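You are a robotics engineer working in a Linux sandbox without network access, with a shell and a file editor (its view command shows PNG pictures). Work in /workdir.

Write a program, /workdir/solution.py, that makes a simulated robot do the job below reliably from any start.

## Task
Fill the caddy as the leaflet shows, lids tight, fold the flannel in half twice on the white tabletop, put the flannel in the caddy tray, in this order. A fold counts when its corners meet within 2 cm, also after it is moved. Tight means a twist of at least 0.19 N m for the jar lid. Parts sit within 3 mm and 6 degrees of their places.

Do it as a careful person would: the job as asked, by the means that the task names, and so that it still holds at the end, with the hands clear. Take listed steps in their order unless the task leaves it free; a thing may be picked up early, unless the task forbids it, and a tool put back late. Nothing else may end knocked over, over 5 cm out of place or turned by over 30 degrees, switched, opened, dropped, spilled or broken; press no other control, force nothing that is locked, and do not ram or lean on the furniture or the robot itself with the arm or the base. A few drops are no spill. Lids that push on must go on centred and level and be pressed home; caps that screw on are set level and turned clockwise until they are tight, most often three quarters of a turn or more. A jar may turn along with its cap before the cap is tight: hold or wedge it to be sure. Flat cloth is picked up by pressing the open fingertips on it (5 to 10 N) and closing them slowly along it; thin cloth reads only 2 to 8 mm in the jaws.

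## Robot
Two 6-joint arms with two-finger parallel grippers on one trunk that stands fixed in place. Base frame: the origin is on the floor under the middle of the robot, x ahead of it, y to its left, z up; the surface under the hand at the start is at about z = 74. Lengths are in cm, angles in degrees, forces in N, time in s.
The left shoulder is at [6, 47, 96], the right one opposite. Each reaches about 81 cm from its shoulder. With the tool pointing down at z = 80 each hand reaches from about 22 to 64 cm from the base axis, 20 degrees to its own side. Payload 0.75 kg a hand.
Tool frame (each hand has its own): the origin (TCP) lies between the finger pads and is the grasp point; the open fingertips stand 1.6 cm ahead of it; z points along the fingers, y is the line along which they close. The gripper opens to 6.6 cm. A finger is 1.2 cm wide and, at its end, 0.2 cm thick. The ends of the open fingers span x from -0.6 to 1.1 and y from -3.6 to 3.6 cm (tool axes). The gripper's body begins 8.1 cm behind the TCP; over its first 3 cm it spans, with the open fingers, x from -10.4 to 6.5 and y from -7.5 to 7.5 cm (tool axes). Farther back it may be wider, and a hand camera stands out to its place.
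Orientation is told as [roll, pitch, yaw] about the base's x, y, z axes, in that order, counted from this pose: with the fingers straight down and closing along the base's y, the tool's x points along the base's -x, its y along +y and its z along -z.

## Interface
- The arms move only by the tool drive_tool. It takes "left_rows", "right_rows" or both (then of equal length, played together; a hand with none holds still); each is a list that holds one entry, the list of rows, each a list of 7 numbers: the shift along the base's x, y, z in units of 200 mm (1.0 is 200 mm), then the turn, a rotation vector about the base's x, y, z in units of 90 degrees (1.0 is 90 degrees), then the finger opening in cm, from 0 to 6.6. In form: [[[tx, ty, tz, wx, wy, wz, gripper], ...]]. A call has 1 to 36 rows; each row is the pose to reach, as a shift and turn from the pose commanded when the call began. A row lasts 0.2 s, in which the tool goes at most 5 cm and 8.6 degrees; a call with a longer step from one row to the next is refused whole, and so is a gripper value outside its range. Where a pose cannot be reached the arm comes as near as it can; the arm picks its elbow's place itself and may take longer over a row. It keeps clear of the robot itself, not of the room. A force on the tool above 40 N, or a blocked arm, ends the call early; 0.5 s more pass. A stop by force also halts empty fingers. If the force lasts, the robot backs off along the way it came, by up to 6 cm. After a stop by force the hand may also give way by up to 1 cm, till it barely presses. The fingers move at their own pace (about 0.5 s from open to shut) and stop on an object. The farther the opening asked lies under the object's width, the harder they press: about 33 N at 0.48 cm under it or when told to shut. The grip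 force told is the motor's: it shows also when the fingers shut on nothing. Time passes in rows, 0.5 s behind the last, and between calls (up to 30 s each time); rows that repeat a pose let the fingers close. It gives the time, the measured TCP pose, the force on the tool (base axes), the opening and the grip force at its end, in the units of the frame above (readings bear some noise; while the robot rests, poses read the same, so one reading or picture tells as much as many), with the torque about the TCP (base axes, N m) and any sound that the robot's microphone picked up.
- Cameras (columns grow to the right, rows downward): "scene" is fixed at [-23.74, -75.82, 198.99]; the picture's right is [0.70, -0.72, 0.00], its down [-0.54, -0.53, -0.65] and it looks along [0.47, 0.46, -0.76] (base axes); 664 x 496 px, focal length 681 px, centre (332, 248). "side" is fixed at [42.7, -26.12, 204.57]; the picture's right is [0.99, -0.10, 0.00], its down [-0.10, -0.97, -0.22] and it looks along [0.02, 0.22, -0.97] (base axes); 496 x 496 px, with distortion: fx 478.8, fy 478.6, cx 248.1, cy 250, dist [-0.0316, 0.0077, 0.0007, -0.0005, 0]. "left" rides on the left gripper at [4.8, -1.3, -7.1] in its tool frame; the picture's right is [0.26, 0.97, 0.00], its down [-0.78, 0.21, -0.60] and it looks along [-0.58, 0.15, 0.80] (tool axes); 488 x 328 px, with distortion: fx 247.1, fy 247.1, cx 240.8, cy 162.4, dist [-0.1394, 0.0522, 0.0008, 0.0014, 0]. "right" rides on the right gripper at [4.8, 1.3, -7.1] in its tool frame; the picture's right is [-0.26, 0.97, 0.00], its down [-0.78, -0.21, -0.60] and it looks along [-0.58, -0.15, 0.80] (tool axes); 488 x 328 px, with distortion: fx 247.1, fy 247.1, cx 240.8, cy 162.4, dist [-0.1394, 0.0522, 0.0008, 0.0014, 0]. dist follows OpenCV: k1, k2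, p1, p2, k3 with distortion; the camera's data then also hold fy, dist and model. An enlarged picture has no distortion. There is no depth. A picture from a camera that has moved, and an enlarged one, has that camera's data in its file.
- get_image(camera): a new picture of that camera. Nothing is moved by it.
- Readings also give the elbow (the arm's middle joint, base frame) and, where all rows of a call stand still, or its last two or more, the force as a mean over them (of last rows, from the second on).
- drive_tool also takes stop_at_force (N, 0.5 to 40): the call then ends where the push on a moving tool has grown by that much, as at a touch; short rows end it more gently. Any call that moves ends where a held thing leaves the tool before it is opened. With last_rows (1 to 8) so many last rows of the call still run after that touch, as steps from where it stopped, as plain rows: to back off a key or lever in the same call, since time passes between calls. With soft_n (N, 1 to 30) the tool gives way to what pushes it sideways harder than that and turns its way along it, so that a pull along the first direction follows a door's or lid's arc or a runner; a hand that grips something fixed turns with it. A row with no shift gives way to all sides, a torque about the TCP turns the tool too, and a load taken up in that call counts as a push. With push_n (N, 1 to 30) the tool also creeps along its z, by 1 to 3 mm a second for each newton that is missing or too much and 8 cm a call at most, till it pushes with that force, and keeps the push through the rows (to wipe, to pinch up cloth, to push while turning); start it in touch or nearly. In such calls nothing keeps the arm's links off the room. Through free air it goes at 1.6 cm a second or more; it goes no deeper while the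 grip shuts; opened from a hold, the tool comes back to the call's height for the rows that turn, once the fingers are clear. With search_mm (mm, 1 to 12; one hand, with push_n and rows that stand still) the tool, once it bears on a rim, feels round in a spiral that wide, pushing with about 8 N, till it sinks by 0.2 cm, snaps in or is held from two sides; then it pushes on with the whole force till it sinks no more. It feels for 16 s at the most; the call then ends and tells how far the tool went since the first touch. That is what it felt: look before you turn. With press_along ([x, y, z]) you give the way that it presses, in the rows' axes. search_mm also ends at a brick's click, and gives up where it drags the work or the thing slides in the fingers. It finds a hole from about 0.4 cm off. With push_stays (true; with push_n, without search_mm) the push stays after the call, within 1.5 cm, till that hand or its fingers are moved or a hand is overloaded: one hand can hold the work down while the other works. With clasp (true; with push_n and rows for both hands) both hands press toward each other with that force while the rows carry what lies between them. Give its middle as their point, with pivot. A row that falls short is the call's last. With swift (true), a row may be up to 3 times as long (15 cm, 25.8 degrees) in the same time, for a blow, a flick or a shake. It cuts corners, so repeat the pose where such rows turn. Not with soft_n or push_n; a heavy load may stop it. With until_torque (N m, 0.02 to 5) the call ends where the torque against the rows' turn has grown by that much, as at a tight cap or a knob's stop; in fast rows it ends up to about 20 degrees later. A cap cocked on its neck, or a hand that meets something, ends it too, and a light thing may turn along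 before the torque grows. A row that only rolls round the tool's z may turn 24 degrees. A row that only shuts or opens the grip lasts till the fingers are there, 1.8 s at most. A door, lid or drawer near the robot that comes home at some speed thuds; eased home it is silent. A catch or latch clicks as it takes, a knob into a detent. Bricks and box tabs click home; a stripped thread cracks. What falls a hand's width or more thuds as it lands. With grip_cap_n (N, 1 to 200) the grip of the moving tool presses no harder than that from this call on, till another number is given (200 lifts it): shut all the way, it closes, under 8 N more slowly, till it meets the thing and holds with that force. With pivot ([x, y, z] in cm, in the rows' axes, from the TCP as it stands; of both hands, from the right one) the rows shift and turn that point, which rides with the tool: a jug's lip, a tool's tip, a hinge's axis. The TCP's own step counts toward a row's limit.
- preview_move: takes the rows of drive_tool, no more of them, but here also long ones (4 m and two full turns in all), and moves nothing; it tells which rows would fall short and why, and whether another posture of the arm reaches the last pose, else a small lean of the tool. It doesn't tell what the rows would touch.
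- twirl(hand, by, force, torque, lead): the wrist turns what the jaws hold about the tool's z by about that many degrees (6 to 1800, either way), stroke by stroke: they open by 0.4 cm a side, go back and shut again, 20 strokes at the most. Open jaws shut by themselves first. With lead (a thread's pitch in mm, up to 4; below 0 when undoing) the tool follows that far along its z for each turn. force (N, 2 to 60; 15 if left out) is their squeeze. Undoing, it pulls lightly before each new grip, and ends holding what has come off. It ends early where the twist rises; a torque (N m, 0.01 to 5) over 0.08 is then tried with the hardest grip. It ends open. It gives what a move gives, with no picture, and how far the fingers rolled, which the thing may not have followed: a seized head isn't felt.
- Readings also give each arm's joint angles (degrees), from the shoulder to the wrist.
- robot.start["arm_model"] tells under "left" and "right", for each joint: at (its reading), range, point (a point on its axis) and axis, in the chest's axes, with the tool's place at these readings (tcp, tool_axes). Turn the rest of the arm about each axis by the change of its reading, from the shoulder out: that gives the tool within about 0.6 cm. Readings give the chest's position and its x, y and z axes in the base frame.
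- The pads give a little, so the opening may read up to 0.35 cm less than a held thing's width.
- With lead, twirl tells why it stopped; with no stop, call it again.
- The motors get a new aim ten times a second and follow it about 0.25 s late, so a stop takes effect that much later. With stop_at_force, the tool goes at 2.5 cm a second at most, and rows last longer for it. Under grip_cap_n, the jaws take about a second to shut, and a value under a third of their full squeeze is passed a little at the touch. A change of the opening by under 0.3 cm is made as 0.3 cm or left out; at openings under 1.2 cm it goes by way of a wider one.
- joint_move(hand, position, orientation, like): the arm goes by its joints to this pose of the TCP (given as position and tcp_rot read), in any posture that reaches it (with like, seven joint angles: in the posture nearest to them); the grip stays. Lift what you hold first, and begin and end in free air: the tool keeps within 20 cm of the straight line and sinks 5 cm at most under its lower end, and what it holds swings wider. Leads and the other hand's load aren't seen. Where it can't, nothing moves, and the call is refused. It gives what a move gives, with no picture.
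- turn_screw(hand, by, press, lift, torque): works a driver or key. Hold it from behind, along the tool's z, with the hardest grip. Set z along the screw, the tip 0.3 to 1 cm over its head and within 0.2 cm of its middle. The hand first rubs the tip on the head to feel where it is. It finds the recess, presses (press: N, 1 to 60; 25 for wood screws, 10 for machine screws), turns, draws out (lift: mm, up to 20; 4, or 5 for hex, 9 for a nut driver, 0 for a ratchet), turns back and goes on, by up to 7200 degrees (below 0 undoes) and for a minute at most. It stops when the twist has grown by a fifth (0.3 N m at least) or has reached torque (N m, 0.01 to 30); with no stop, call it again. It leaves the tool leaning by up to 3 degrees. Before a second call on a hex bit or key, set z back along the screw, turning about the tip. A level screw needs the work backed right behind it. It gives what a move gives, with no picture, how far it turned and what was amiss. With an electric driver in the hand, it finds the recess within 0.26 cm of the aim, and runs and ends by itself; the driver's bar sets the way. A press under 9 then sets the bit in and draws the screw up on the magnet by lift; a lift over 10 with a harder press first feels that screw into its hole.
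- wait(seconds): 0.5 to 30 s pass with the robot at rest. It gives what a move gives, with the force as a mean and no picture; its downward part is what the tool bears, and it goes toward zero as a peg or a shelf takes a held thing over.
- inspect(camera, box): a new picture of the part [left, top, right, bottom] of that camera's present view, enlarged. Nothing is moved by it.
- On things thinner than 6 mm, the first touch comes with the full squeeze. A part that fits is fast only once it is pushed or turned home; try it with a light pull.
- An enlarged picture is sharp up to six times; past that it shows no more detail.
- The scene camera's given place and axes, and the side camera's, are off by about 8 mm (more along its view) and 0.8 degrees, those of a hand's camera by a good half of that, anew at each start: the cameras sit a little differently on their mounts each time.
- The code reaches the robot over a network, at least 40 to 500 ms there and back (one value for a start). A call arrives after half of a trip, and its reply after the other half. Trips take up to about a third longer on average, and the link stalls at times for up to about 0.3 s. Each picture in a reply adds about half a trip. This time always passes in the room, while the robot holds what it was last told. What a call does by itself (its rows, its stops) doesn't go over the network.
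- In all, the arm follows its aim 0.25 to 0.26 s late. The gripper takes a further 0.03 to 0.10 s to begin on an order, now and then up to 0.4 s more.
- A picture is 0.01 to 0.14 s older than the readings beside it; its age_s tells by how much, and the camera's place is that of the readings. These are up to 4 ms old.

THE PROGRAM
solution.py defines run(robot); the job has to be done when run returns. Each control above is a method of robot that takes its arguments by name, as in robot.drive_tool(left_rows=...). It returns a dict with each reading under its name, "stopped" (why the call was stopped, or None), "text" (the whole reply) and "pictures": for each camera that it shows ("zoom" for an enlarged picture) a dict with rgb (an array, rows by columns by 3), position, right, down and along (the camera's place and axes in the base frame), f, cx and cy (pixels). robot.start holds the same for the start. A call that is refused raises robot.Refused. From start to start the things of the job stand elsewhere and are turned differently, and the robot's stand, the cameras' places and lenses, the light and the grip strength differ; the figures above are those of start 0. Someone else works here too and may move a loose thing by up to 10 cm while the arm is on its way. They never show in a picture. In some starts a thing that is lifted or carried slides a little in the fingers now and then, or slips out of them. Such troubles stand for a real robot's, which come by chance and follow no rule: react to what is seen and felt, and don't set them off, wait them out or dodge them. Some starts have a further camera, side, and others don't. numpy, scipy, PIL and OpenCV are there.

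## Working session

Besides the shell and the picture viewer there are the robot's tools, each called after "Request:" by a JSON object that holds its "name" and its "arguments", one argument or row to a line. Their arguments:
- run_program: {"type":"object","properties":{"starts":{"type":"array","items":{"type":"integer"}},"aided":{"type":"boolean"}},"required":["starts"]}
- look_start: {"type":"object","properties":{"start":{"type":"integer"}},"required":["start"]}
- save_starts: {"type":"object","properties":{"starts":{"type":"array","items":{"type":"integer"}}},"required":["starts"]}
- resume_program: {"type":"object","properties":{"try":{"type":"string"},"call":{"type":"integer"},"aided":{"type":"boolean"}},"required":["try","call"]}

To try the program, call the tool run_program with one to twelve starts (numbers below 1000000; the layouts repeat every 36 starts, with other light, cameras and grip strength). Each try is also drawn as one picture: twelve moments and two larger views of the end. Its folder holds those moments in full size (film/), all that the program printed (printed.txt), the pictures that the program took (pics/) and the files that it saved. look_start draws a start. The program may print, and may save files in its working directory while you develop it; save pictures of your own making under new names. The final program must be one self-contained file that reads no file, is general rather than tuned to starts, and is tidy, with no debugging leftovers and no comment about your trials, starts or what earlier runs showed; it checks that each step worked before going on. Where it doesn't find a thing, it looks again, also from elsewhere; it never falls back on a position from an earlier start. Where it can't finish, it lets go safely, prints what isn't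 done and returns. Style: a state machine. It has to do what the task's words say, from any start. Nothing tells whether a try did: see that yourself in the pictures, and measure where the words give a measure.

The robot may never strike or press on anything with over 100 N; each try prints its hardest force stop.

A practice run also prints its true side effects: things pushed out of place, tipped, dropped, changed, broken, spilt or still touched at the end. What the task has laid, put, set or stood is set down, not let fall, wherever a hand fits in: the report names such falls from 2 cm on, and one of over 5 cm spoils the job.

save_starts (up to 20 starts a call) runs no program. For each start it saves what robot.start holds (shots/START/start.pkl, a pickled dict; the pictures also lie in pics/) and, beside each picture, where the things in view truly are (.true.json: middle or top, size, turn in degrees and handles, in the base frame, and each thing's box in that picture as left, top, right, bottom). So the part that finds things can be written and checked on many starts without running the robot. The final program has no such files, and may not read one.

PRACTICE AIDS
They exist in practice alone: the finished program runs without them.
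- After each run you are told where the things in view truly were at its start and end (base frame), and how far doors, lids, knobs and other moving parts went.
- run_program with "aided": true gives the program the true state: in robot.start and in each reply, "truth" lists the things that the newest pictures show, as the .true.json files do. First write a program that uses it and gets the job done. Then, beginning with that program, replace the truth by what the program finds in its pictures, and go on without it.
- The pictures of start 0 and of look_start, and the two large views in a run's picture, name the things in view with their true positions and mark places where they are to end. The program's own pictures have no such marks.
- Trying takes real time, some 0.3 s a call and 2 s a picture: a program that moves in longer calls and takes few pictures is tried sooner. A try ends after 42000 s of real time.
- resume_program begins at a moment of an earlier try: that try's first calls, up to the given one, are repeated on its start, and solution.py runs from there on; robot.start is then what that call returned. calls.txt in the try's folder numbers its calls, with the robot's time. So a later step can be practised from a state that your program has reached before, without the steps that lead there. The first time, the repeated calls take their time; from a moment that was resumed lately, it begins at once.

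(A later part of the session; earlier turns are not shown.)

```bash
cd /workdir && cat src/00_head.py src/10_geometry.py src/15_kinematics.py src/20_arm.py
```

```text
"""Fill the care caddy, fold the flannel twice and lay it in the caddy's tray."""

import math
from collections import namedtuple

import cv2
import numpy as np
from scipy.optimize import least_squares
from scipy.spatial.transform import Rotation

TABLE_Z = 74.0


class Trouble(Exception):
    """A step did not work."""
# ---------------------------------------------------------------- geometry

UP = np.array([0.0, 0.0, 1.0])
HAND_DOWN = np.diag([-1.0, 1.0, -1.0])


def frame(rotation=None, origin=(0.0, 0.0, 0.0)):
    pose = np.eye(4)
    pose[:3, 3] = origin
    if rotation is not None:
        pose[:3, :3] = rotation
    return pose


def turn(vector):
    """Rotation matrix of a rotation vector in radians."""
    return cv2.Rodrigues(np.asarray(vector, float))[0]


def turn_of(rotation):
    return Rotation.from_matrix(rotation).as_rotvec()


def rot_x(angle):
    c, s = math.cos(angle), math.sin(angle)
    return np.array([[1, 0, 0], [0, c, -s], [0, s, c]])


def rot_y(angle):
    c, s = math.cos(angle), math.sin(angle)
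    return np.array([[c, 0, s], [0, 1, 0], [-s, 0, c]])


def rot_z(angle):
    c, s = math.cos(angle), math.sin(angle)
    return np.array([[c, -s, 0], [s, c, 0], [0, 0, 1]])


def nudge(step):
    """Pose made of a shift (cm) and a rotation vector (degrees)."""
    return frame(turn(np.radians(step[3:6])), step[:3])


def shifted(pose, by):
    return frame(pose[:3, :3], pose[:3, 3] + by)


def inverse(pose):
    return frame(pose[:3, :3].T, -pose[:3, :3].T @ pose[:3, 3])


def carry(pose, points):
    return np.asarray(points, float) @ pose[:3, :3].T + pose[:3, 3]


def length(vector):
    return np.linalg.norm(vector, axis=-1)


def unit(vector):
    return vector / np.maximum(length(vector), 1e-9)[..., None]


def heading(vector):
    return math.atan2(vector[1], vector[0])


def toward(angle):
    return np.array([math.cos(angle), math.sin(angle), 0.0])


def at_height(point, z):
    return np.array([point[0], point[1], z], float)


def wrap(angle):
    return (angle + math.pi) % (2 * math.pi) - math.pi


def angle_between(a, b):
    return math.degrees(math.acos(np.clip(np.dot(unit(a), unit(b)), -1, 1)))


def swing(a, b):
    """Rotation vector of the shortest turn from direction a to direction b."""
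    return unit(np.cross(a, b)) * math.radians(angle_between(a, b))


def hand_rotation(yaw, lean=0.0, lean_heading=None):
    """Fingers down, turned by yaw, then tipped by lean toward lean_heading."""
    way = toward(yaw if lean_heading is None else lean_heading)
    return turn(np.cross(way, UP) * lean) @ rot_z(yaw) @ HAND_DOWN
class Kinematics:
    """A six-joint arm: waist, shoulder, elbow and a roll-pitch-roll wrist."""

    FLANGE = np.array([[0.0, 0.0, 1.0], [0.0, 1.0, 0.0], [-1.0, 0.0, 0.0]])

    def __init__(self, model, chest):
        points = np.array(model["point"])
        self.shoulder = points[1] + chest
        upper = points[3] - points[1]
        self.upper = length(upper)
        self.bend = math.atan2(length(upper[:2]), upper[2]) - math.radians(model["at"][1])
        self.fore = length(points[5] - points[3])
        self.hand = length(np.array(model["tcp"]) - points[5])
        limits = np.radians(np.delete(model["range"], 2, axis=0))
        self.low, self.high = limits[:, 0], limits[:, 1]

    def chain(self, q):
        """The tool's pose, the joints' axes and a point on each axis."""
        waist = rot_z(q[0])
        elbow = self.shoulder + waist @ rot_y(q[1] + self.bend)[:, 2] * self.upper
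        forearm = waist @ rot_y(q[1] + q[2] - math.pi / 2)
        wrist = elbow + forearm[:, 0] * self.fore
        hand = forearm @ rot_x(q[3]) @ rot_y(q[4])
        pose = frame(hand @ rot_x(q[5]) @ self.FLANGE, wrist + hand[:, 0] * self.hand)
        axes = np.array([UP, waist[:, 1], waist[:, 1], forearm[:, 0], hand[:, 1], hand[:, 0]])
        return pose, axes, np.array([self.shoulder, self.shoulder, elbow, wrist, wrist, wrist])

    def forward(self, q):
        return self.chain(q)[0]

    def backward(self, pose):
        """Elbow-up joint angles; a pose out of reach gives a stretched arm."""
        wrist = pose[:3, 3] - pose[:3, 2] * self.hand - self.shoulder
        span = min(length(wrist), self.upper + self.fore - 1e-6)
        rise = math.atan2(length(wrist[:2]), wrist[2])
        a, b = self.upper, self.fore
        at_shoulder = math.acos(np.clip((a * a + span * span - b * b) / (2 * a * span), -1, 1))
        at_elbow = math.acos(np.clip((span * span - a * a - b * b) / (2 * a * b), -1, 1))
        q = [heading(wrist), rise - at_shoulder - self.bend, at_elbow + self.bend]
        w = (rot_z(q[0]) @ rot_y(q[1] + q[2] - math.pi / 2)).T @ pose[:3, :3] @ self.FLANGE.T
        return np.array(q + [math.atan2(w[1, 0], -w[2, 0]), math.acos(np.clip(w[0, 0], -1, 1)),
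                             math.atan2(w[0, 1], w[0, 2])])

    def torques(self, q, force, point=None):
        """Joint torques (N m) from a force (N) at a point of the hand."""
        pose, axes, pivots = self.chain(q)
        point = pose[:3, 3] if point is None else point
        return (axes * np.cross((point - pivots) / 100, force)).sum(1)
TIP = np.array([0.0, 0.0, 1.6])


class Arm:
    """One arm: where it truly is, and which commands take it to a pose.

    The joints read off by constant angles (zero) and the camera sits a little
    off its given place (mount); both are found by calibration. Each joint also
    rests beside its command, by its sag under gravity and by its friction.
    """

    OPEN = 6.6
    SAG = np.radians([0.0, 0.14, 0.11, 0.42, 0.40, 0.0])
    FRICTION = np.radians([0.14, 0.19, 0.10, 0.15, 0.18, 0.16])
    GIVE = np.radians([0.14, 0.14, 0.11, 0.42, 0.40, 0.40])
    LOAD_FRICTION = np.radians([0.0, 0.08, 0.08, 0.0, 0.0, 0.0])

    def __init__(self, side, start):
        self.side = side
        self.kin = Kinematics(start["arm_model"][side], np.array(start["chest position"]))
        self.read(start)
        self.zero = np.zeros(6)
        self.given_mount = inverse(self.kin.forward(self.q)) @ given_pose(start["pictures"][side])
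        self.mount = self.given_mount
        self.lag = self.slack(self.q)[0]
        self.grip = self.OPEN

    def read(self, reply):
        side = self.side
        turned = Rotation.from_euler("xyz", reply[side + "_tcp_rot"], degrees=True).as_matrix()
        self.q = self.kin.backward(frame(turned @ HAND_DOWN, reply[side + "_position"]))
        self.width = reply[side + "_grip_width"]
        self.force = np.array(reply.get(side + "_mean force") or reply[side + "_contact_force"])
        self.moment = np.array(reply[side + "_moment"])

    @property
    def pose(self):
        return self.pose_at(self.q)

    @property
    def place(self):
        return self.pose[:3, 3]

    def pose_at(self, q):
        return self.kin.forward(q + self.zero)

    def joints_for(self, pose):
        return self.kin.backward(pose) - self.zero

    def reaches(self, pose, elbow=32.0):
        """Whether the pose is in reach, clear of joint limits and of a stretched elbow."""
        q = self.joints_for(pose)
        margin = np.radians([5, 3, 3, 95, 4, 6])
        return bool(np.all(q > self.kin.low + margin) and np.all(q < self.kin.high - margin)
                    and math.radians(elbow) < q[2] < math.radians(152) and q[4] > 0.25)

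    def bearing(self, point):
        return heading(point - self.kin.shoulder)

    def slack(self, q):
        """Middle and half width of the band in which a command moves no joint."""
        pose, axes, pivots = self.kin.chain(q)
        weights = ((7.8, (pivots[1] + pivots[2]) / 2, 2), (7.8, (pivots[2] + pivots[3]) / 2, 3),
                   (8.8, pivots[4] + 9.0 * pose[:3, 2] - 1.5 * pose[:3, 0], 6))
        load = np.zeros(6)
        for weight, point, joints in weights:
            load[:joints] += (axes * np.cross((point - pivots) / 100, -weight * UP)).sum(1)[:joints]
        return -self.SAG * load, self.FRICTION + self.LOAD_FRICTION * np.abs(load)

    def line(self, goal, pace, start=None, least=2):
        """Joint angles, one set a row, along a straight line with a soft start and end."""
        q0 = self.q if start is None else start
        q1, begin = self.joints_for(goal), self.pose_at(q0)
        shift = goal[:3, 3] - begin[:3, 3]
        tip = swing(begin[:3, 2], goal[:3, 2])
        turning = math.degrees(length(tip) + abs(q1[5] - q0[5]) / 2)
        count = max(least, math.ceil(1.3 * max(length(shift) / pace, turning / min(7.0, 3 * pace))))
        steps = np.minimum(np.minimum(np.arange(1, count + 1), np.arange(count, 0, -1)),
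                           max(1.0, count / 4))
        path = []
        for part in np.cumsum(steps) / steps.sum():
            pose = frame(turn(tip * part) @ begin[:3, :3], begin[:3, 3] + shift * part)
            path.append(np.append(self.joints_for(pose)[:5], q0[5] + (q1[5] - q0[5]) * part))
        return path

    def route(self, goals, pace):
        path = []
        for goal in goals:
            path += self.line(goal, pace, path[-1] if path else None)
        return path

    def commands(self, path):
        """Joint commands that make the joints follow the path despite sag and friction."""
        middle, half = self.slack(self.q)
        side = np.clip((self.lag - middle) / half, -1, 1)
        result, before = [], self.q
        for q in path:
            side = np.clip(side + (q - before) / math.radians(0.04), -1, 1)
            middle, half = self.slack(q)
            result.append(q + middle + half * side)
            before = q
        return result

    def pressing(self, command, force):
        """The command, moved on so far that the fingertips bear down with that force."""
        return command + self.GIVE * self.kin.torques(command, -force * UP, carry(self.kin.forward(command), TIP))

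    def relax(self, gain):
        """In free air the lag lies within the slack: draw the estimate toward it."""
        middle, half = self.slack(self.q)
        self.lag += gain * (np.clip(self.lag, middle - half, middle + half) - self.lag)


class Rig:
    """Both arms, and the calls that move them."""

    def __init__(self, robot):
        self.robot = robot
        self.left = Arm("left", robot.start)
        self.right = Arm("right", robot.start)
        self.arms = (self.left, self.right)

    def other(self, arm):
        return self.right if arm is self.left else self.left

    def call(self, name, **arguments):
        aims = [arm.q + arm.lag for arm in self.arms]
        reply = getattr(self.robot, name)(**arguments)
        for arm, aim in zip(self.arms, aims):
            arm.read(reply)
            arm.lag = aim - arm.q
        return reply

    def play(self, commands, grips=None, **options):
        """Send joint commands ({arm: one a row}); returns why the arms stopped early, or None."""
        arms = list(commands)
        count = max(len(commands[arm]) for arm in arms)
        tracks = {}
        for arm in arms:
            grip = np.atleast_1d((grips or {}).get(arm, arm.grip))
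            tracks[arm] = np.array([np.append(commands[arm][min(k, len(commands[arm]) - 1)],
                                              grip[min(k, len(grip) - 1)]) for k in range(count)])
        tracks = self.subdivide(tracks)
        while len(tracks[arms[0]]):
            rows = {arm: self.rows(arm, tracks[arm][:36]) for arm in arms}
            count = min(len(some) for some in rows.values())
            reply = self.call("drive_tool", **{arm.side + "_rows": [rows[arm][:count]] for arm in arms},
                              **options)
            for arm in arms:
                arm.grip = float(tracks[arm][count - 1, 6])
                arm.lag = tracks[arm][count - 1, :6] - arm.q
                tracks[arm] = tracks[arm][count:]
            if reply["stopped"]:
                for arm in arms:
                    arm.lag = np.zeros(6)
                return reply["stopped"]
            if "out of reach" in reply["text"]:
                for arm in arms:
                    arm.lag = arm.slack(arm.q)[0]
                return "a hand is out of reach"
        return None

    @staticmethod
    def subdivide(tracks):
        """Put in rows wherever a step would be longer than the robot takes."""
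        last = {arm: np.append(arm.q + arm.lag, tracks[arm][0, 6]) for arm in tracks}
        result = {arm: [] for arm in tracks}
        for rows in zip(*tracks.values()):
            need = 1
            for arm, row in zip(tracks, rows):
                step = inverse(arm.kin.forward(last[arm])) @ arm.kin.forward(row)
                need = max(need, math.ceil(length(step[:3, 3]) / 4.6),
                           math.ceil(math.degrees(length(turn_of(step[:3, :3]))) / 8.0))
            for arm, row in zip(tracks, rows):
                result[arm] += list(np.linspace(last[arm], row, need + 1)[1:])
                last[arm] = row
        return {arm: np.array(rows) for arm, rows in result.items()}

    @staticmethod
    def rows(arm, track):
        """The track's first rows, as far as they stay within a half turn."""
        base, rows = arm.kin.forward(arm.q + arm.lag), []
        for row in track:
            pose = arm.kin.forward(row)
            turned = np.degrees(turn_of(pose[:3, :3] @ base[:3, :3].T))
            if length(turned) > 170:
                break
            rows.append([float(v) for v in (*(pose[:3, 3] - base[:3, 3]) / 20, *turned / 90,
                                            np.clip(row[6], 0, Arm.OPEN))])
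        return rows

    def follow(self, paths, grips=None, touching=False, **options):
        """Run joint paths ({arm: path}); a stop is a trouble."""
        stop = self.play({arm: arm.commands(path) for arm, path in paths.items()}, grips, **options)
        if stop:
            raise Trouble(stop)
        if not touching:
            for arm in paths:
                arm.relax(0.6)

    def move(self, arm, *goals, pace=3.5, grip=None, touching=False):
        self.follow({arm: arm.route(goals, pace)}, None if grip is None else {arm: grip}, touching)

    def settle(self, arm, goal, tip=0.0, within=0.05, tries=6):
        """Correct the hand until the point that far ahead of the TCP is on its goal."""
        for attempt in range(tries + 1):
            miss = carry(goal, tip * UP) - carry(arm.pose, tip * UP)
            if (length(miss[:2]) < within and abs(miss[2]) < 3 * within) or attempt == tries:
                return length(miss[:2])
            self.follow({arm: arm.line(goal, 1.0, least=3)})

    def press(self, arm, goal, force, pace=0.6):
        """Move to the goal and bear down there; returns how far the hand stays above it."""
        commands = arm.commands(arm.line(goal, pace, least=3))
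        forces = np.linspace(0, force, 2 + math.ceil(force / 4))[1:]
        stop = self.play({arm: commands + [arm.pressing(commands[-1], f) for f in forces]})
        if stop:
            raise Trouble(stop)
        return arm.place[2] - goal[2, 3]

    def set_grip(self, arm, width, rows=2, **options):
        widths = np.linspace(arm.grip, width, rows + 1)[1:] if rows > 2 else width
        return self.play({arm: [arm.q + arm.lag] * rows}, {arm: widths}, **options)
```

```bash
cd /workdir && cat src/30_view.py src/35_caddy.py src/37_parts.py
```

```text
# ---------------------------------------------------------------- pictures

# Ranges of log(red/green), log(blue/green) and brightness, with the tabletop as white.
ANY = (-9.0, 9.0)
MATERIALS = {
    "walnut": ((0.14, 0.65), (-0.60, -0.04), (0.08, 0.58)),
    "light": ((-0.15, 0.17), (-0.35, 0.15), (0.26, 9.0)),
    "felt": ((-0.15, 0.13), (-0.35, 0.15), ANY),
    "table": ((-0.14, 0.14), (-0.18, 0.16), (0.36, 9.0)),
    "white": ((-0.12, 0.12), (-0.12, 0.14), (0.50, 9.0)),
    "grey": ((-0.14, 0.14), (-0.16, 0.16), (0.18, 0.95)),
    "shade": ((-0.14, 0.14), (-0.16, 0.16), (0.20, 9.0)),
    "black": ((-0.30, 0.25), (-0.30, 0.35), (-9.0, 0.27)),
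    "teal": ((-9.0, -0.13), (-0.22, 0.30), ANY),
    "deep teal": ((-9.0, -0.40), (-0.22, 0.30), ANY),
    "blue": ((-9.0, 0.06), (0.12, 9.0), ANY),
    "deep blue": ((-9.0, -0.18), (0.38, 9.0), ANY),
    "red": ((0.55, 9.0), (-0.30, 0.25), ANY),
    "yellow": ((-0.05, 0.42), (-9.0, -0.27), (0.33, 9.0)),
    "deep yellow": ((-0.05, 0.55), (-9.0, -0.80), (0.25, 9.0)),
    "beech": ((0.10, 0.40), (-0.78, -0.24), (0.42, 9.0)),
    "purple": ((0.14, 0.80), (0.22, 1.10), ANY),
}


def given_pose(picture):
    u, _, v = np.linalg.svd(np.stack([picture["right"], picture["down"], picture["along"]], 1))
    return frame(u @ v, picture["position"])


def sample(image, uv):
    """Bilinear lookup at pixel coordinates of any shape; zero outside the picture."""
    flat = np.asarray(uv, np.float32).reshape(-1, 2)
    grid = np.resize(flat, (len(flat) // 1024 + 1, 1024, 2)) if len(flat) else np.zeros((1, 1, 2), np.float32)
    values = cv2.remap(image, grid[..., 0], grid[..., 1], cv2.INTER_LINEAR)
    return values.reshape(-1, *image.shape[2:])[:len(flat)].reshape(uv.shape[:-1] + image.shape[2:])


def white_of(rgb):
    """The colour of the tabletop: the common colour among the bright, unclipped pixels."""
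    pixels = cv2.GaussianBlur(rgb.astype(np.float32), (0, 0), 1.5)[::3, ::3].reshape(-1, 3)
    pixels = pixels[(pixels.max(1) < 245) & (pixels.min(1) > 10)]
    pixels = pixels[pixels.min(1) >= np.percentile(pixels.min(1), 88)]
    blueness = pixels[:, 2] / pixels[:, 0]
    return np.median((pixels / pixels[:, 1:2])[blueness >= np.percentile(blueness, 40)], axis=0)


class View:
    """A white-balanced picture with its camera's lens and pose."""

    def __init__(self, picture, pose, white):
        self.pose = pose
        self.focal = np.array([picture["f"], picture.get("fy", picture["f"])])
        self.centre = np.array([picture["cx"], picture["cy"]]) - 0.5
        self.dist = np.array(picture.get("dist", np.zeros(5)), float)
        image = cv2.GaussianBlur(picture["rgb"].astype(np.float32), (0, 0), 0.7) / white.astype(np.float32)
        self.image = image / max(float(np.percentile(image[..., 1], 92)), 100.0)
        self.size = np.array(image.shape[1::-1])
        logs = np.log(cv2.GaussianBlur(self.image, (0, 0), 0.7) + 0.03)
        self.features = (logs[..., 0] - logs[..., 1], logs[..., 2] - logs[..., 1], self.image[..., 1])
        self.clear = np.ones(image.shape[:2], np.float32)
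        self.maps = {}

    @property
    def eye(self):
        return self.pose[:3, 3]

    def material(self, name):
        """For each pixel, how well (0 to 1) its colour fits the material."""
        if name not in self.maps:
            fit = np.ones_like(self.clear)
            for feature, (low, high) in zip(self.features, MATERIALS[name]):
                fit *= np.clip(np.minimum(feature - low, high - feature) / 0.08 + 0.5, 0, 1)
            if name == "shade":
                fit *= np.clip(self.dimness() / 0.1 - 1.0, 0, 1)
            self.maps[name] = fit
        return self.maps[name]

    def dimness(self):
        """By what share each pixel is darker than the tabletop around it."""
        span = int(np.clip(7.0 * self.focal[0] / max(self.eye[2] - TABLE_Z, 5.0), 15, 250))
        green = self.image[..., 1]
        return 1 - green / (cv2.morphologyEx(green, cv2.MORPH_CLOSE, np.ones((span, span), np.uint8)) + 1e-3)

    def image_of(self, local):
        """Pixel coordinates of points given in the camera's own frame."""
        flat = local[..., :2] / np.maximum(local[..., 2:], 0.3)
        if self.dist.any():
            k1, k2, p1, p2, _ = self.dist
            x, y = flat[..., 0], flat[..., 1]
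            r2 = np.minimum(x * x + y * y, 2.5)
            radial = 1 + r2 * (k1 + r2 * k2)
            flat = np.stack([x * radial + 2 * p1 * x * y + p2 * (r2 + 2 * x * x),
                             y * radial + p1 * (r2 + 2 * y * y) + 2 * p2 * x * y], -1)
        return flat * self.focal + self.centre

    def project(self, points):
        return self.image_of(carry(inverse(self.pose), points))

    def rays(self, uv):
        """Unit directions, in the base frame, through pixels."""
        flat = ((np.asarray(uv, float) - self.centre) / self.focal).reshape(-1, 1, 2)
        if self.dist.any() and len(flat):
            flat = cv2.undistortPoints(flat, np.eye(3), self.dist)
        flat = flat.reshape(*np.shape(uv)[:-1], 2)
        return unit(np.concatenate([flat, np.ones_like(flat[..., :1])], -1) @ self.pose[:3, :3].T)

    def on_level(self, uv, z):
        rays = self.rays(uv)
        return self.eye + rays * ((z - self.eye[2]) / np.minimum(rays[..., 2:], -1e-3))

    def hide(self, points, margin=2):
        """Rule out the pixels covered by the convex hull of the points."""
        local = carry(inverse(self.pose), points)
        local = local[local[:, 2] > 0.5]
        if len(local) > 2:
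            corners = local[cv2.convexHull((local[:, :2] / local[:, 2:]).astype(np.float32), returnPoints=False)[:, 0]]
            border = np.linspace(corners, np.roll(corners, -1, axis=0), 8, axis=1).reshape(-1, 3)
            outline = np.round(np.clip(self.image_of(border), -3000, 3000)).astype(np.int32)
            cv2.fillPoly(self.clear, [outline], 0)
            cv2.polylines(self.clear, [outline], True, 0, 2 * margin)


# Points on a model's edges, the way each edge runs and faces, and the materials on its two sides.
Edges = namedtuple("Edges", "points along outward inner outer")
Matches = namedtuple("Matches", "view points targets normals expected")


def edge_pixels(view, pose, edges):
    """Where the edges lie in the picture, and their normals there."""
    uv, ahead, aside = (view.project(carry(pose, edges.points + step))
                        for step in (0, 0.02 * edges.along, 0.02 * edges.outward))
    normals = unit(ahead - uv)[:, ::-1] * [1, -1]
    return uv, normals * np.sign(((aside - uv) * normals).sum(1, keepdims=True))


def side_fit(view, names, others, uv):
    """How well the pixels fit each edge's material; for a background, how badly the other side's."""
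    fit = np.ones(uv.shape[:-1], np.float32)
    for name, other in set(zip(names, others)):
        rows = (names == name) & (others == other)
        if name:
            fit[rows] = sample(view.material(name), uv[rows])
        elif other not in ("white", "grey"):
            fit[rows] = 1 - sample(view.material(other), uv[rows])
    return fit * sample(view.clear, uv)


def match_edges(view, pose, edges, reach):
    """Search across each edge, up to reach pixels, for the change between its two materials."""
    uv, normals = edge_pixels(view, pose, edges)
    offsets = np.arange(-reach - 3, reach + 3.1, 0.5)
    line = uv[:, None] + offsets[:, None] * normals[:, None]
    colours = sample(view.image, line)
    change = length(colours[:, 8:-4] - colours[:, 4:-8])
    fit = (side_fit(view, edges.inner, edges.outer, line[:, :-12])
           * side_fit(view, edges.outer, edges.inner, line[:, 12:]))
    brighter = 1 * (edges.inner == "white") - 1 * (edges.outer == "white")
    fit *= (colours[:, 4:-8, 1] - colours[:, 8:-4, 1]) * brighter[:, None] >= 0
    offsets = offsets[6:-6]
    peaks = np.zeros(change.shape, bool)
    peaks[:, 1:-1] = (change[:, 1:-1] >= change[:, :-2]) & (change[:, 1:-1] > change[:, 2:])
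    strength = change * fit * peaks
    score = (np.minimum(strength, 0.15) + 0.1 * strength) * np.exp(-0.5 * (offsets / reach) ** 2)
    rows, best = np.arange(len(uv)), np.clip(score.argmax(1), 1, len(offsets) - 2)
    a, b, c = (change[rows, best + k] for k in (-1, 0, 1))
    found = offsets[best] + 0.5 * np.clip(0.5 * (a - c) / np.minimum(a - 2 * b + c, -1e-6), -1, 1)
    visible = sample(view.clear, line[:, len(line[0]) // 2 + np.array([-6, 6])]).min(1) > 0.9
    good = (strength[rows, best] > 0.035) & visible
    return Matches(view, edges.points[good], (uv + found[:, None] * normals)[good], normals[good],
                   int(visible.sum()))


def misses(matches, pose):
    """Distances, in pixels, from the model's edges to those found."""
    return ((matches.view.project(carry(pose, matches.points)) - matches.targets) * matches.normals).sum(1)


def best_shift(view, pose, edges, reach):
    """The shift in pixels, up to reach, at which the edges fit the picture best."""
    uv, normals = edge_pixels(view, pose, edges)
    steps = np.linspace(-reach, reach, 31)
    shifts = np.stack(np.meshgrid(steps, steps), -1).reshape(-1, 2)
    gap = max(3.0, reach / 10)
    inner = side_fit(view, edges.inner, edges.outer, (uv - gap * normals)[:, None] + shifts)
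    outer = side_fit(view, edges.outer, edges.inner, (uv + gap * normals)[:, None] + shifts)
    step = length(np.subtract(*(sample(view.image, (uv + side * gap * normals)[:, None] + shifts) for side in (-1, 1))))
    return shifts[(inner * outer * np.minimum(step, 0.25)).sum(0).argmax()]


Fit = namedtuple("Fit", "pose values spread information support count")


def fit_model(views, edges_of, pose_of, spread, reaches=(8, 5, 3, 2), values=None):
    """Fit a model's edges to pictures.

    pose_of(values) is the model's pose; each value is zero give or take its
    spread. support is the share of the edges in sight that were found in place.
    """
    spread = np.asarray(spread, float)
    values = np.zeros(len(spread)) if values is None else np.array(values, float)
    for reach in reaches:
        pose = pose_of(values)
        found = [match_edges(view, pose, edges_of(view, pose), reach) for view in views]
        width = max(0.6, reach / 4)
        for _ in range(4):
            miss, *moved = (np.concatenate([misses(m, pose_of(values + step)) for m in found])
                            for step in np.vstack([0 * spread, 1e-3 * np.eye(len(spread))]))
            slopes = (np.array(moved) - miss).T / 1e-3
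            weights = 1 / (1 + (miss / width) ** 2) / (1.0 + width) ** 2
            information = slopes.T @ (slopes * weights[:, None])
            total = information + np.diag(spread ** -2.0)
            values = values - np.linalg.solve(total, slopes.T @ (weights * miss) + values / spread ** 2)
    count = int((np.abs(miss) < 1.2).sum())
    return Fit(pose_of(values), values, np.sqrt(np.diag(np.linalg.inv(total))), information,
               count / max(1, sum(m.expected for m in found)), count)
# ---------------------------------------------------------------- the caddy

# In the caddy's own frame: origin under its middle, y from the holes toward the tray.
CADDY_HALF = np.array([10.2, 14.8])
CADDY_TOP = 2.96
HOLLOW_TOP = 2.9
CADDY_FLOOR = 0.95
HOLE_FLOOR = 0.8
TRAY_MIDDLE = np.array([0.0, 4.6])
TRAY_HALF = 9.36
HOLES = {"jar": (-6.4, -10.0, 2.62), "bottle": (0.8, -12.0, 1.63),
         "loupe": (7.4, -12.0, 1.52), "brush": (4.0, -7.0, 0.84)}


def circle(count):
    angles = np.linspace(0, 2 * math.pi, count, endpoint=False)
    return np.stack([np.cos(angles), np.sin(angles)], 1)


def rectangle(half, count):
    """Points along a rectangle's sides, with their outward normals."""
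    normals = np.repeat(circle(4).round(), count, axis=0)
    slide = np.tile(np.linspace(-0.93, 0.93, count), 4)[:, None]
    return (normals + slide * normals[:, ::-1]) * half, normals


def with_height(flat, z):
    return np.concatenate([flat, np.broadcast_to(np.asarray(z, float)[..., None], flat.shape[:-1] + (1,))], -1)


def caddy_edges(view, pose):
    """The edges between wood and tabletop or felt that this camera can see.

    A wall that is seen at a grazing angle mirrors the felt and looks pale, so
    its foot is used only where the camera faces it well.
    """
    eye = carry(inverse(pose), view.eye)
    dense = 2 if eye[2] < 26 else 1
    rim, normals = rectangle(CADDY_HALF, 28 * dense)
    turned_away = ((eye[:2] - rim) * normals).sum(1) < 0
    pieces = [(with_height(rim, CADDY_TOP)[turned_away], normals[turned_away], np.full(turned_away.sum(), "light"))]
    rim, normals = rectangle(TRAY_HALF, 28 * dense)
    hollows = [(TRAY_MIDDLE, rim, -normals, "light", lambda d: np.abs(d).max(1) < TRAY_HALF - 0.15)]
    for x, y, radius in HOLES.values():
        ring = circle(round((14 * radius + 10) * dense))
        hollows.append((np.array([x, y]), ring * radius, -ring, "felt", lambda d, r=radius: length(d) < r - 0.15))
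    for middle, rim, normals, floor, inside in hollows:
        top, foot = (with_height(middle + rim, z) for z in (HOLLOW_TOP, CADDY_FLOOR))
        facing = np.degrees(np.arcsin((unit(eye - foot)[:, :2] * normals).sum(1)))
        for points, other, sharp in ((top, CADDY_FLOOR, facing < 6), (foot, HOLLOW_TOP, facing > 21)):
            through = eye + (points - eye) * (other - eye[2]) / (points[0, 2] - eye[2])
            seen = sharp & (inside(through[:, :2] - middle) | (np.abs(facing) < 6) & (floor == "light"))
            pieces.append((points[seen], normals[seen], np.full(seen.sum(), floor)))
    points, normals, beside = (np.concatenate(column) for column in zip(*pieces))
    outward = with_height(normals, 0.0)
    return Edges(points, np.cross(UP, outward), outward, np.full(len(points), "walnut"), beside)


def table_pose(x, y, yaw):
    """Pose of a thing that stands on the table; yaw in degrees."""
    return frame(rot_z(math.radians(yaw)), (x, y, TABLE_Z))


def table_values(pose):
    return np.array([pose[0, 3], pose[1, 3], math.degrees(heading(pose[:3, 0]))])


def table_grid(step, low=(12.0, -60.0), high=(80.0, 70.0)):
    """Points on the tabletop's plane; rows go with y and columns with x."""
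    xs, ys = (np.arange(a, b, step) for a, b in zip(low, high))
    return with_height(np.stack(np.meshgrid(xs, ys), -1), TABLE_Z)


def search_caddy(view):
    """The likeliest pose of the caddy in a picture of the table, and a score up to 1."""
    step = 0.6
    grid = table_grid(step)
    uv = view.project(grid + 2.5 * UP)
    wood, light = (sample(view.material(name) * view.clear, uv) for name in ("walnut", "light"))
    cells = np.arange(-35, 36) * step
    around = np.stack(np.meshgrid(cells, cells), -1)
    found = []
    for yaw in range(0, 360, 4):
        local = around @ rot_z(math.radians(yaw))[:2, :2]
        outside = (np.abs(local) - CADDY_HALF).max(-1)
        off_tray = np.abs(local - TRAY_MIDDLE).max(-1) - TRAY_HALF
        solid = (outside < 0) & (off_tray > -0.2)
        for x, y, radius in HOLES.values():
            solid &= length(local - (x, y)) > radius
        on_deck = local[..., 1] < TRAY_MIDDLE[1] - TRAY_HALF
        score = 1.0
        for colour, zone in ((wood, solid & on_deck), (wood, solid & ~on_deck), (light, off_tray < -1.2),
                             (light, (outside > 1.0) & (outside < 3.0))):
            score = score * cv2.filter2D(colour, -1, (zone / zone.sum()).astype(np.float32),
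                                         borderType=cv2.BORDER_CONSTANT).clip(0.02, 1)
        row, column = np.unravel_index(score.argmax(), score.shape)
        found.append((float(score[row, column]), table_pose(*grid[row, column, :2], yaw)))
    return max(found, key=lambda entry: entry[0])


def sight_caddy(view, pose, doubt):
    """The caddy's full pose as this picture shows it, given a guess off by up to doubt degrees."""
    reaches = (3, 2)
    if doubt > 0.5:
        shift = best_shift(view, pose, caddy_edges(view, pose), view.focal[0] * math.radians(doubt))
        aimed = np.degrees(shift / view.focal)
        pose = view.pose @ nudge([0, 0, 0, -aimed[1], aimed[0], 0]) @ inverse(view.pose) @ pose
        reaches = (14, 10, 7, 4, 3, 2, 2)
    return fit_model([view], caddy_edges, lambda v: pose @ nudge(v), [2, 2, 2, 4, 4, 6], reaches)
# ---------------------------------------------------------------- the loose parts

class Part:
    """A round part, described from the middle of its foot upward.

    Each entry of the profile is a radius, a height and the material of the
    surface up to the next entry (None where its look varies). The fingertips
    hold it at the height hold, where the jaws read width.
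    """

    def __init__(self, name, colour, hold, width, *profile):
        self.name, self.colour, self.hold, self.width = name, colour, hold, width
        self.radii, self.heights = np.array([entry[:2] for entry in profile], float).T
        self.heights += 1e-3 * np.arange(len(profile))
        self.materials = np.array([entry[2] or "?" for entry in profile[:-1]] + [""])
        self.radius, self.top = self.radii.max(), self.heights.max()
        levels = np.linspace(0, len(profile) - 1, 4 * len(profile) - 3)
        rings = {(round(np.interp(k, range(len(profile)), self.radii), 1),
                  round(2 * np.interp(k, range(len(profile)), self.heights)) / 2) for k in levels}
        self.skin = np.vstack([with_height(circle(round(5 * r) + 4) * r, min(z, self.top)) for r, z in sorted(rings)])
        self.outline = np.vstack([with_height(circle(10) * 1.06 * r, z)
                                  for r, z in zip(self.radii, self.heights) if r > 0.5])

    def first_hit(self, eye, points):
        """For rays from the eye: where they meet the part (1 is at the point), and what material."""
        rise, way = np.diff(self.heights), (points - eye)[:, None]
        slope = np.diff(self.radii) / rise
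        r0, r1 = self.radii[:-1] + slope * (eye[2] - self.heights[:-1]), slope * way[..., 2]
        a, b = (way[..., :2] ** 2).sum(-1) - r1 ** 2, way[..., :2] @ eye[:2] - r0 * r1
        square = b * b - a * (eye[:2] @ eye[:2] - r0 ** 2)
        far = (np.multiply.outer([-1, 1], np.sqrt(np.maximum(square, 0))) - b) / np.where(a == 0, 1e-9, a)
        share = (eye[2] + far * way[..., 2] - self.heights[:-1]) / rise
        far = np.where((square >= 0) & (share >= 0) & (share <= 1), far, np.inf).min(0)
        return far.min(1), self.materials[np.where(np.isfinite(far.min(1)), far.argmin(1), -1)]

    def contours(self, eye):
        """Points, with their tangents, on the profile's circles and on the outlines of its walls."""
        points, along = [], []
        for k, (r, z) in enumerate(zip(self.radii, self.heights)):
            if r > 0.2:
                ring = circle(round(16 * r) + 16)
                points.append(with_height(ring * r, z))
                along.append(np.cross(UP, with_height(ring, 0.0)))
            if k and abs(z - self.heights[k - 1]) > 0.4:
                slope = (r - self.radii[k - 1]) / (z - self.heights[k - 1])
                cosine = (r + slope * (eye[2] - z)) / max(length(eye[:2]), 1e-6)
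                for side in (-1, 1) if abs(cosine) < 1 else ():
                    out = toward(heading(eye) + side * math.acos(cosine))
                    ends = out * self.radii[k - 1:k + 1, None] + UP * self.heights[k - 1:k + 1, None]
                    line = np.linspace(*ends, round(3 * length(ends[1] - ends[0])) + 3)[1:-1]
                    points.append(line)
                    along.append(np.tile(unit(ends[1] - ends[0]), (len(line), 1)))
        return np.vstack(points), np.vstack(along)

    def edges(self, view, pose, lowest=0.0):
        """The part's edges, from that height up, that this camera can see."""
        eye = carry(inverse(pose), view.eye)
        points, along = self.contours(eye)
        across, distance = unit(np.cross(along, points - eye)), length(points - eye)
        pixel = across * (distance / view.focal[0])[:, None]
        (inner, outer), further = ([self.first_hit(eye, points + side * step * pixel)[1] for side in (-1, 1)]
                                   for step in (0.2, 1.2))
        keep = (((self.first_hit(eye, points)[0] - 1) * distance > -0.1) & (inner != outer)
                & (inner == further[0]) & (outer == further[1]) & (inner != "?") & (outer != "?")
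                & (points[:, 2] >= lowest))
        swap = inner == ""
        return Edges(points[keep], along[keep], np.where(swap[:, None], -across, across)[keep],
                     np.where(swap, outer, inner)[keep], np.where(swap, inner, outer)[keep])


JAR = Part("jar", "shade", 2.8, 5.2,
           (0, 0, "grey"), (2.52, 0, "grey"), (2.6, 0.1, "grey"), (2.6, 4.35, "white"), (2.42, 4.6, "grey"),
           (2.42, 5.6, "white"), (2.17, 5.6, "grey"), (2.17, 0.3, "grey"), (0, 0.3, None))
SIEVE = Part("sieve", "red", 3.8, 1.36,
             (0, 0, "red"), (1.85, 0, "red"), (1.93, 1.4, "red"), (1.8, 1.47, "red"), (0.3, 0.3, "red"),
             (0.3, 3.45, "red"), (0.68, 3.45, "red"), (0.68, 4.6, "red"), (0.58, 4.7, "red"), (0, 4.7, None))
LID = Part("lid", "deep teal", 0.35, 5.6,
           (0, 0, "teal"), (2.8, 0, "teal"), (2.8, 1.4, "teal"), (2.7, 1.5, "teal"), (0, 1.5, None))
BOTTLE = Part("bottle", "deep blue", 4.6, 3.2,
              (0, 0, "blue"), (1.5, 0, "blue"), (1.6, 0.12, "blue"), (1.6, 2.9, None), (1.6, 5.9, "blue"),
              (1.6, 6.9, "blue"), (1.48, 7.25, "blue"), (1.15, 7.55, "blue"), (0.8, 7.6, "light"),
              (0.8, 8.3, "light"), (0.3, 8.3, "light"), (0.24, 9.0, "light"), (0, 9.0, None))
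CAP = Part("cap", "deep yellow", 0.45, 2.2,
           (0, 0, "yellow"), (1.1, 0, "yellow"), (1.1, 1.78, "yellow"), (0.98, 1.9, "yellow"), (0, 1.9, None))
LOUPE = Part("loupe", "black", 3.2, 4.1,
             (0, 0, "black"), (1.5, 0, "black"), (1.5, 1.75, None), (1.5, 2.25, "black"), (1.52, 2.4, "black"),
             (2.05, 4.3, "black"), (2.0, 4.4, "black"), (1.85, 4.4, None), (0, 1.0, None))
BRUSH = Part("brush", "beech", 3.4, 1.6,
             (0, 0, "beech"), (0.7, 0, "beech"), (0.8, 0.15, "beech"), (0.8, 5.4, "beech"), (0.68, 5.85, None),
             (0.66, 7.15, "black"), (0.82, 9.0, "black"), (0, 9.1, None))
PARTS = (JAR, SIEVE, LID, BOTTLE, CAP, LOUPE, BRUSH)


def colour_blobs(view, part):
    """Pixel positions of patches that have the part's colour and about its size, the largest first."""
    mask = (view.material(part.colour) * view.clear > 0.5).astype(np.uint8)
    mask = cv2.morphologyEx(mask, cv2.MORPH_CLOSE, np.ones((3, 3), np.uint8))
    _, _, stats, middles = cv2.connectedComponentsWithStats(mask)
    places = view.on_level(middles[1:], TABLE_Z + part.top / 2)
    areas = stats[1:, cv2.CC_STAT_AREA] * (length(places - view.eye) / view.focal[0]) ** 2
    whole = part.radius * (2 * part.top + math.pi * part.radius)
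    return [places[k] for k in np.argsort(-areas) if 0.02 * whole < areas[k] < 2.5 * whole]


def fit_standing(view, part, place, doubt):
    """Fit the upright part near a place that is off by up to doubt cm."""
    pose = frame(None, place)
    reach = view.focal[0] * doubt / length(place + part.top / 2 * UP - view.eye)
    if reach > 8:
        middle = place + part.top / 2 * UP
        shift = best_shift(view, pose, part.edges(view, pose), reach)
        pose = shifted(pose, view.on_level(view.project(middle) + shift, middle[2]) - middle)
    reaches = [r for r in (12, 8, 5) if r < reach / 2] + [4, 3, 2]
    return fit_model([view], part.edges, lambda v: shifted(pose, v), [1.0, 1.0, 0.12], reaches)


def convinces(fit, part):
    """Whether enough of the part's edges were found; shadows easily pass for the white jar's."""
    return fit.support > (0.58 if part is JAR else 0.42) and fit.count >= (60 if part is JAR else 15)


def merit(fit):
    return fit.support * fit.count ** 0.5
```

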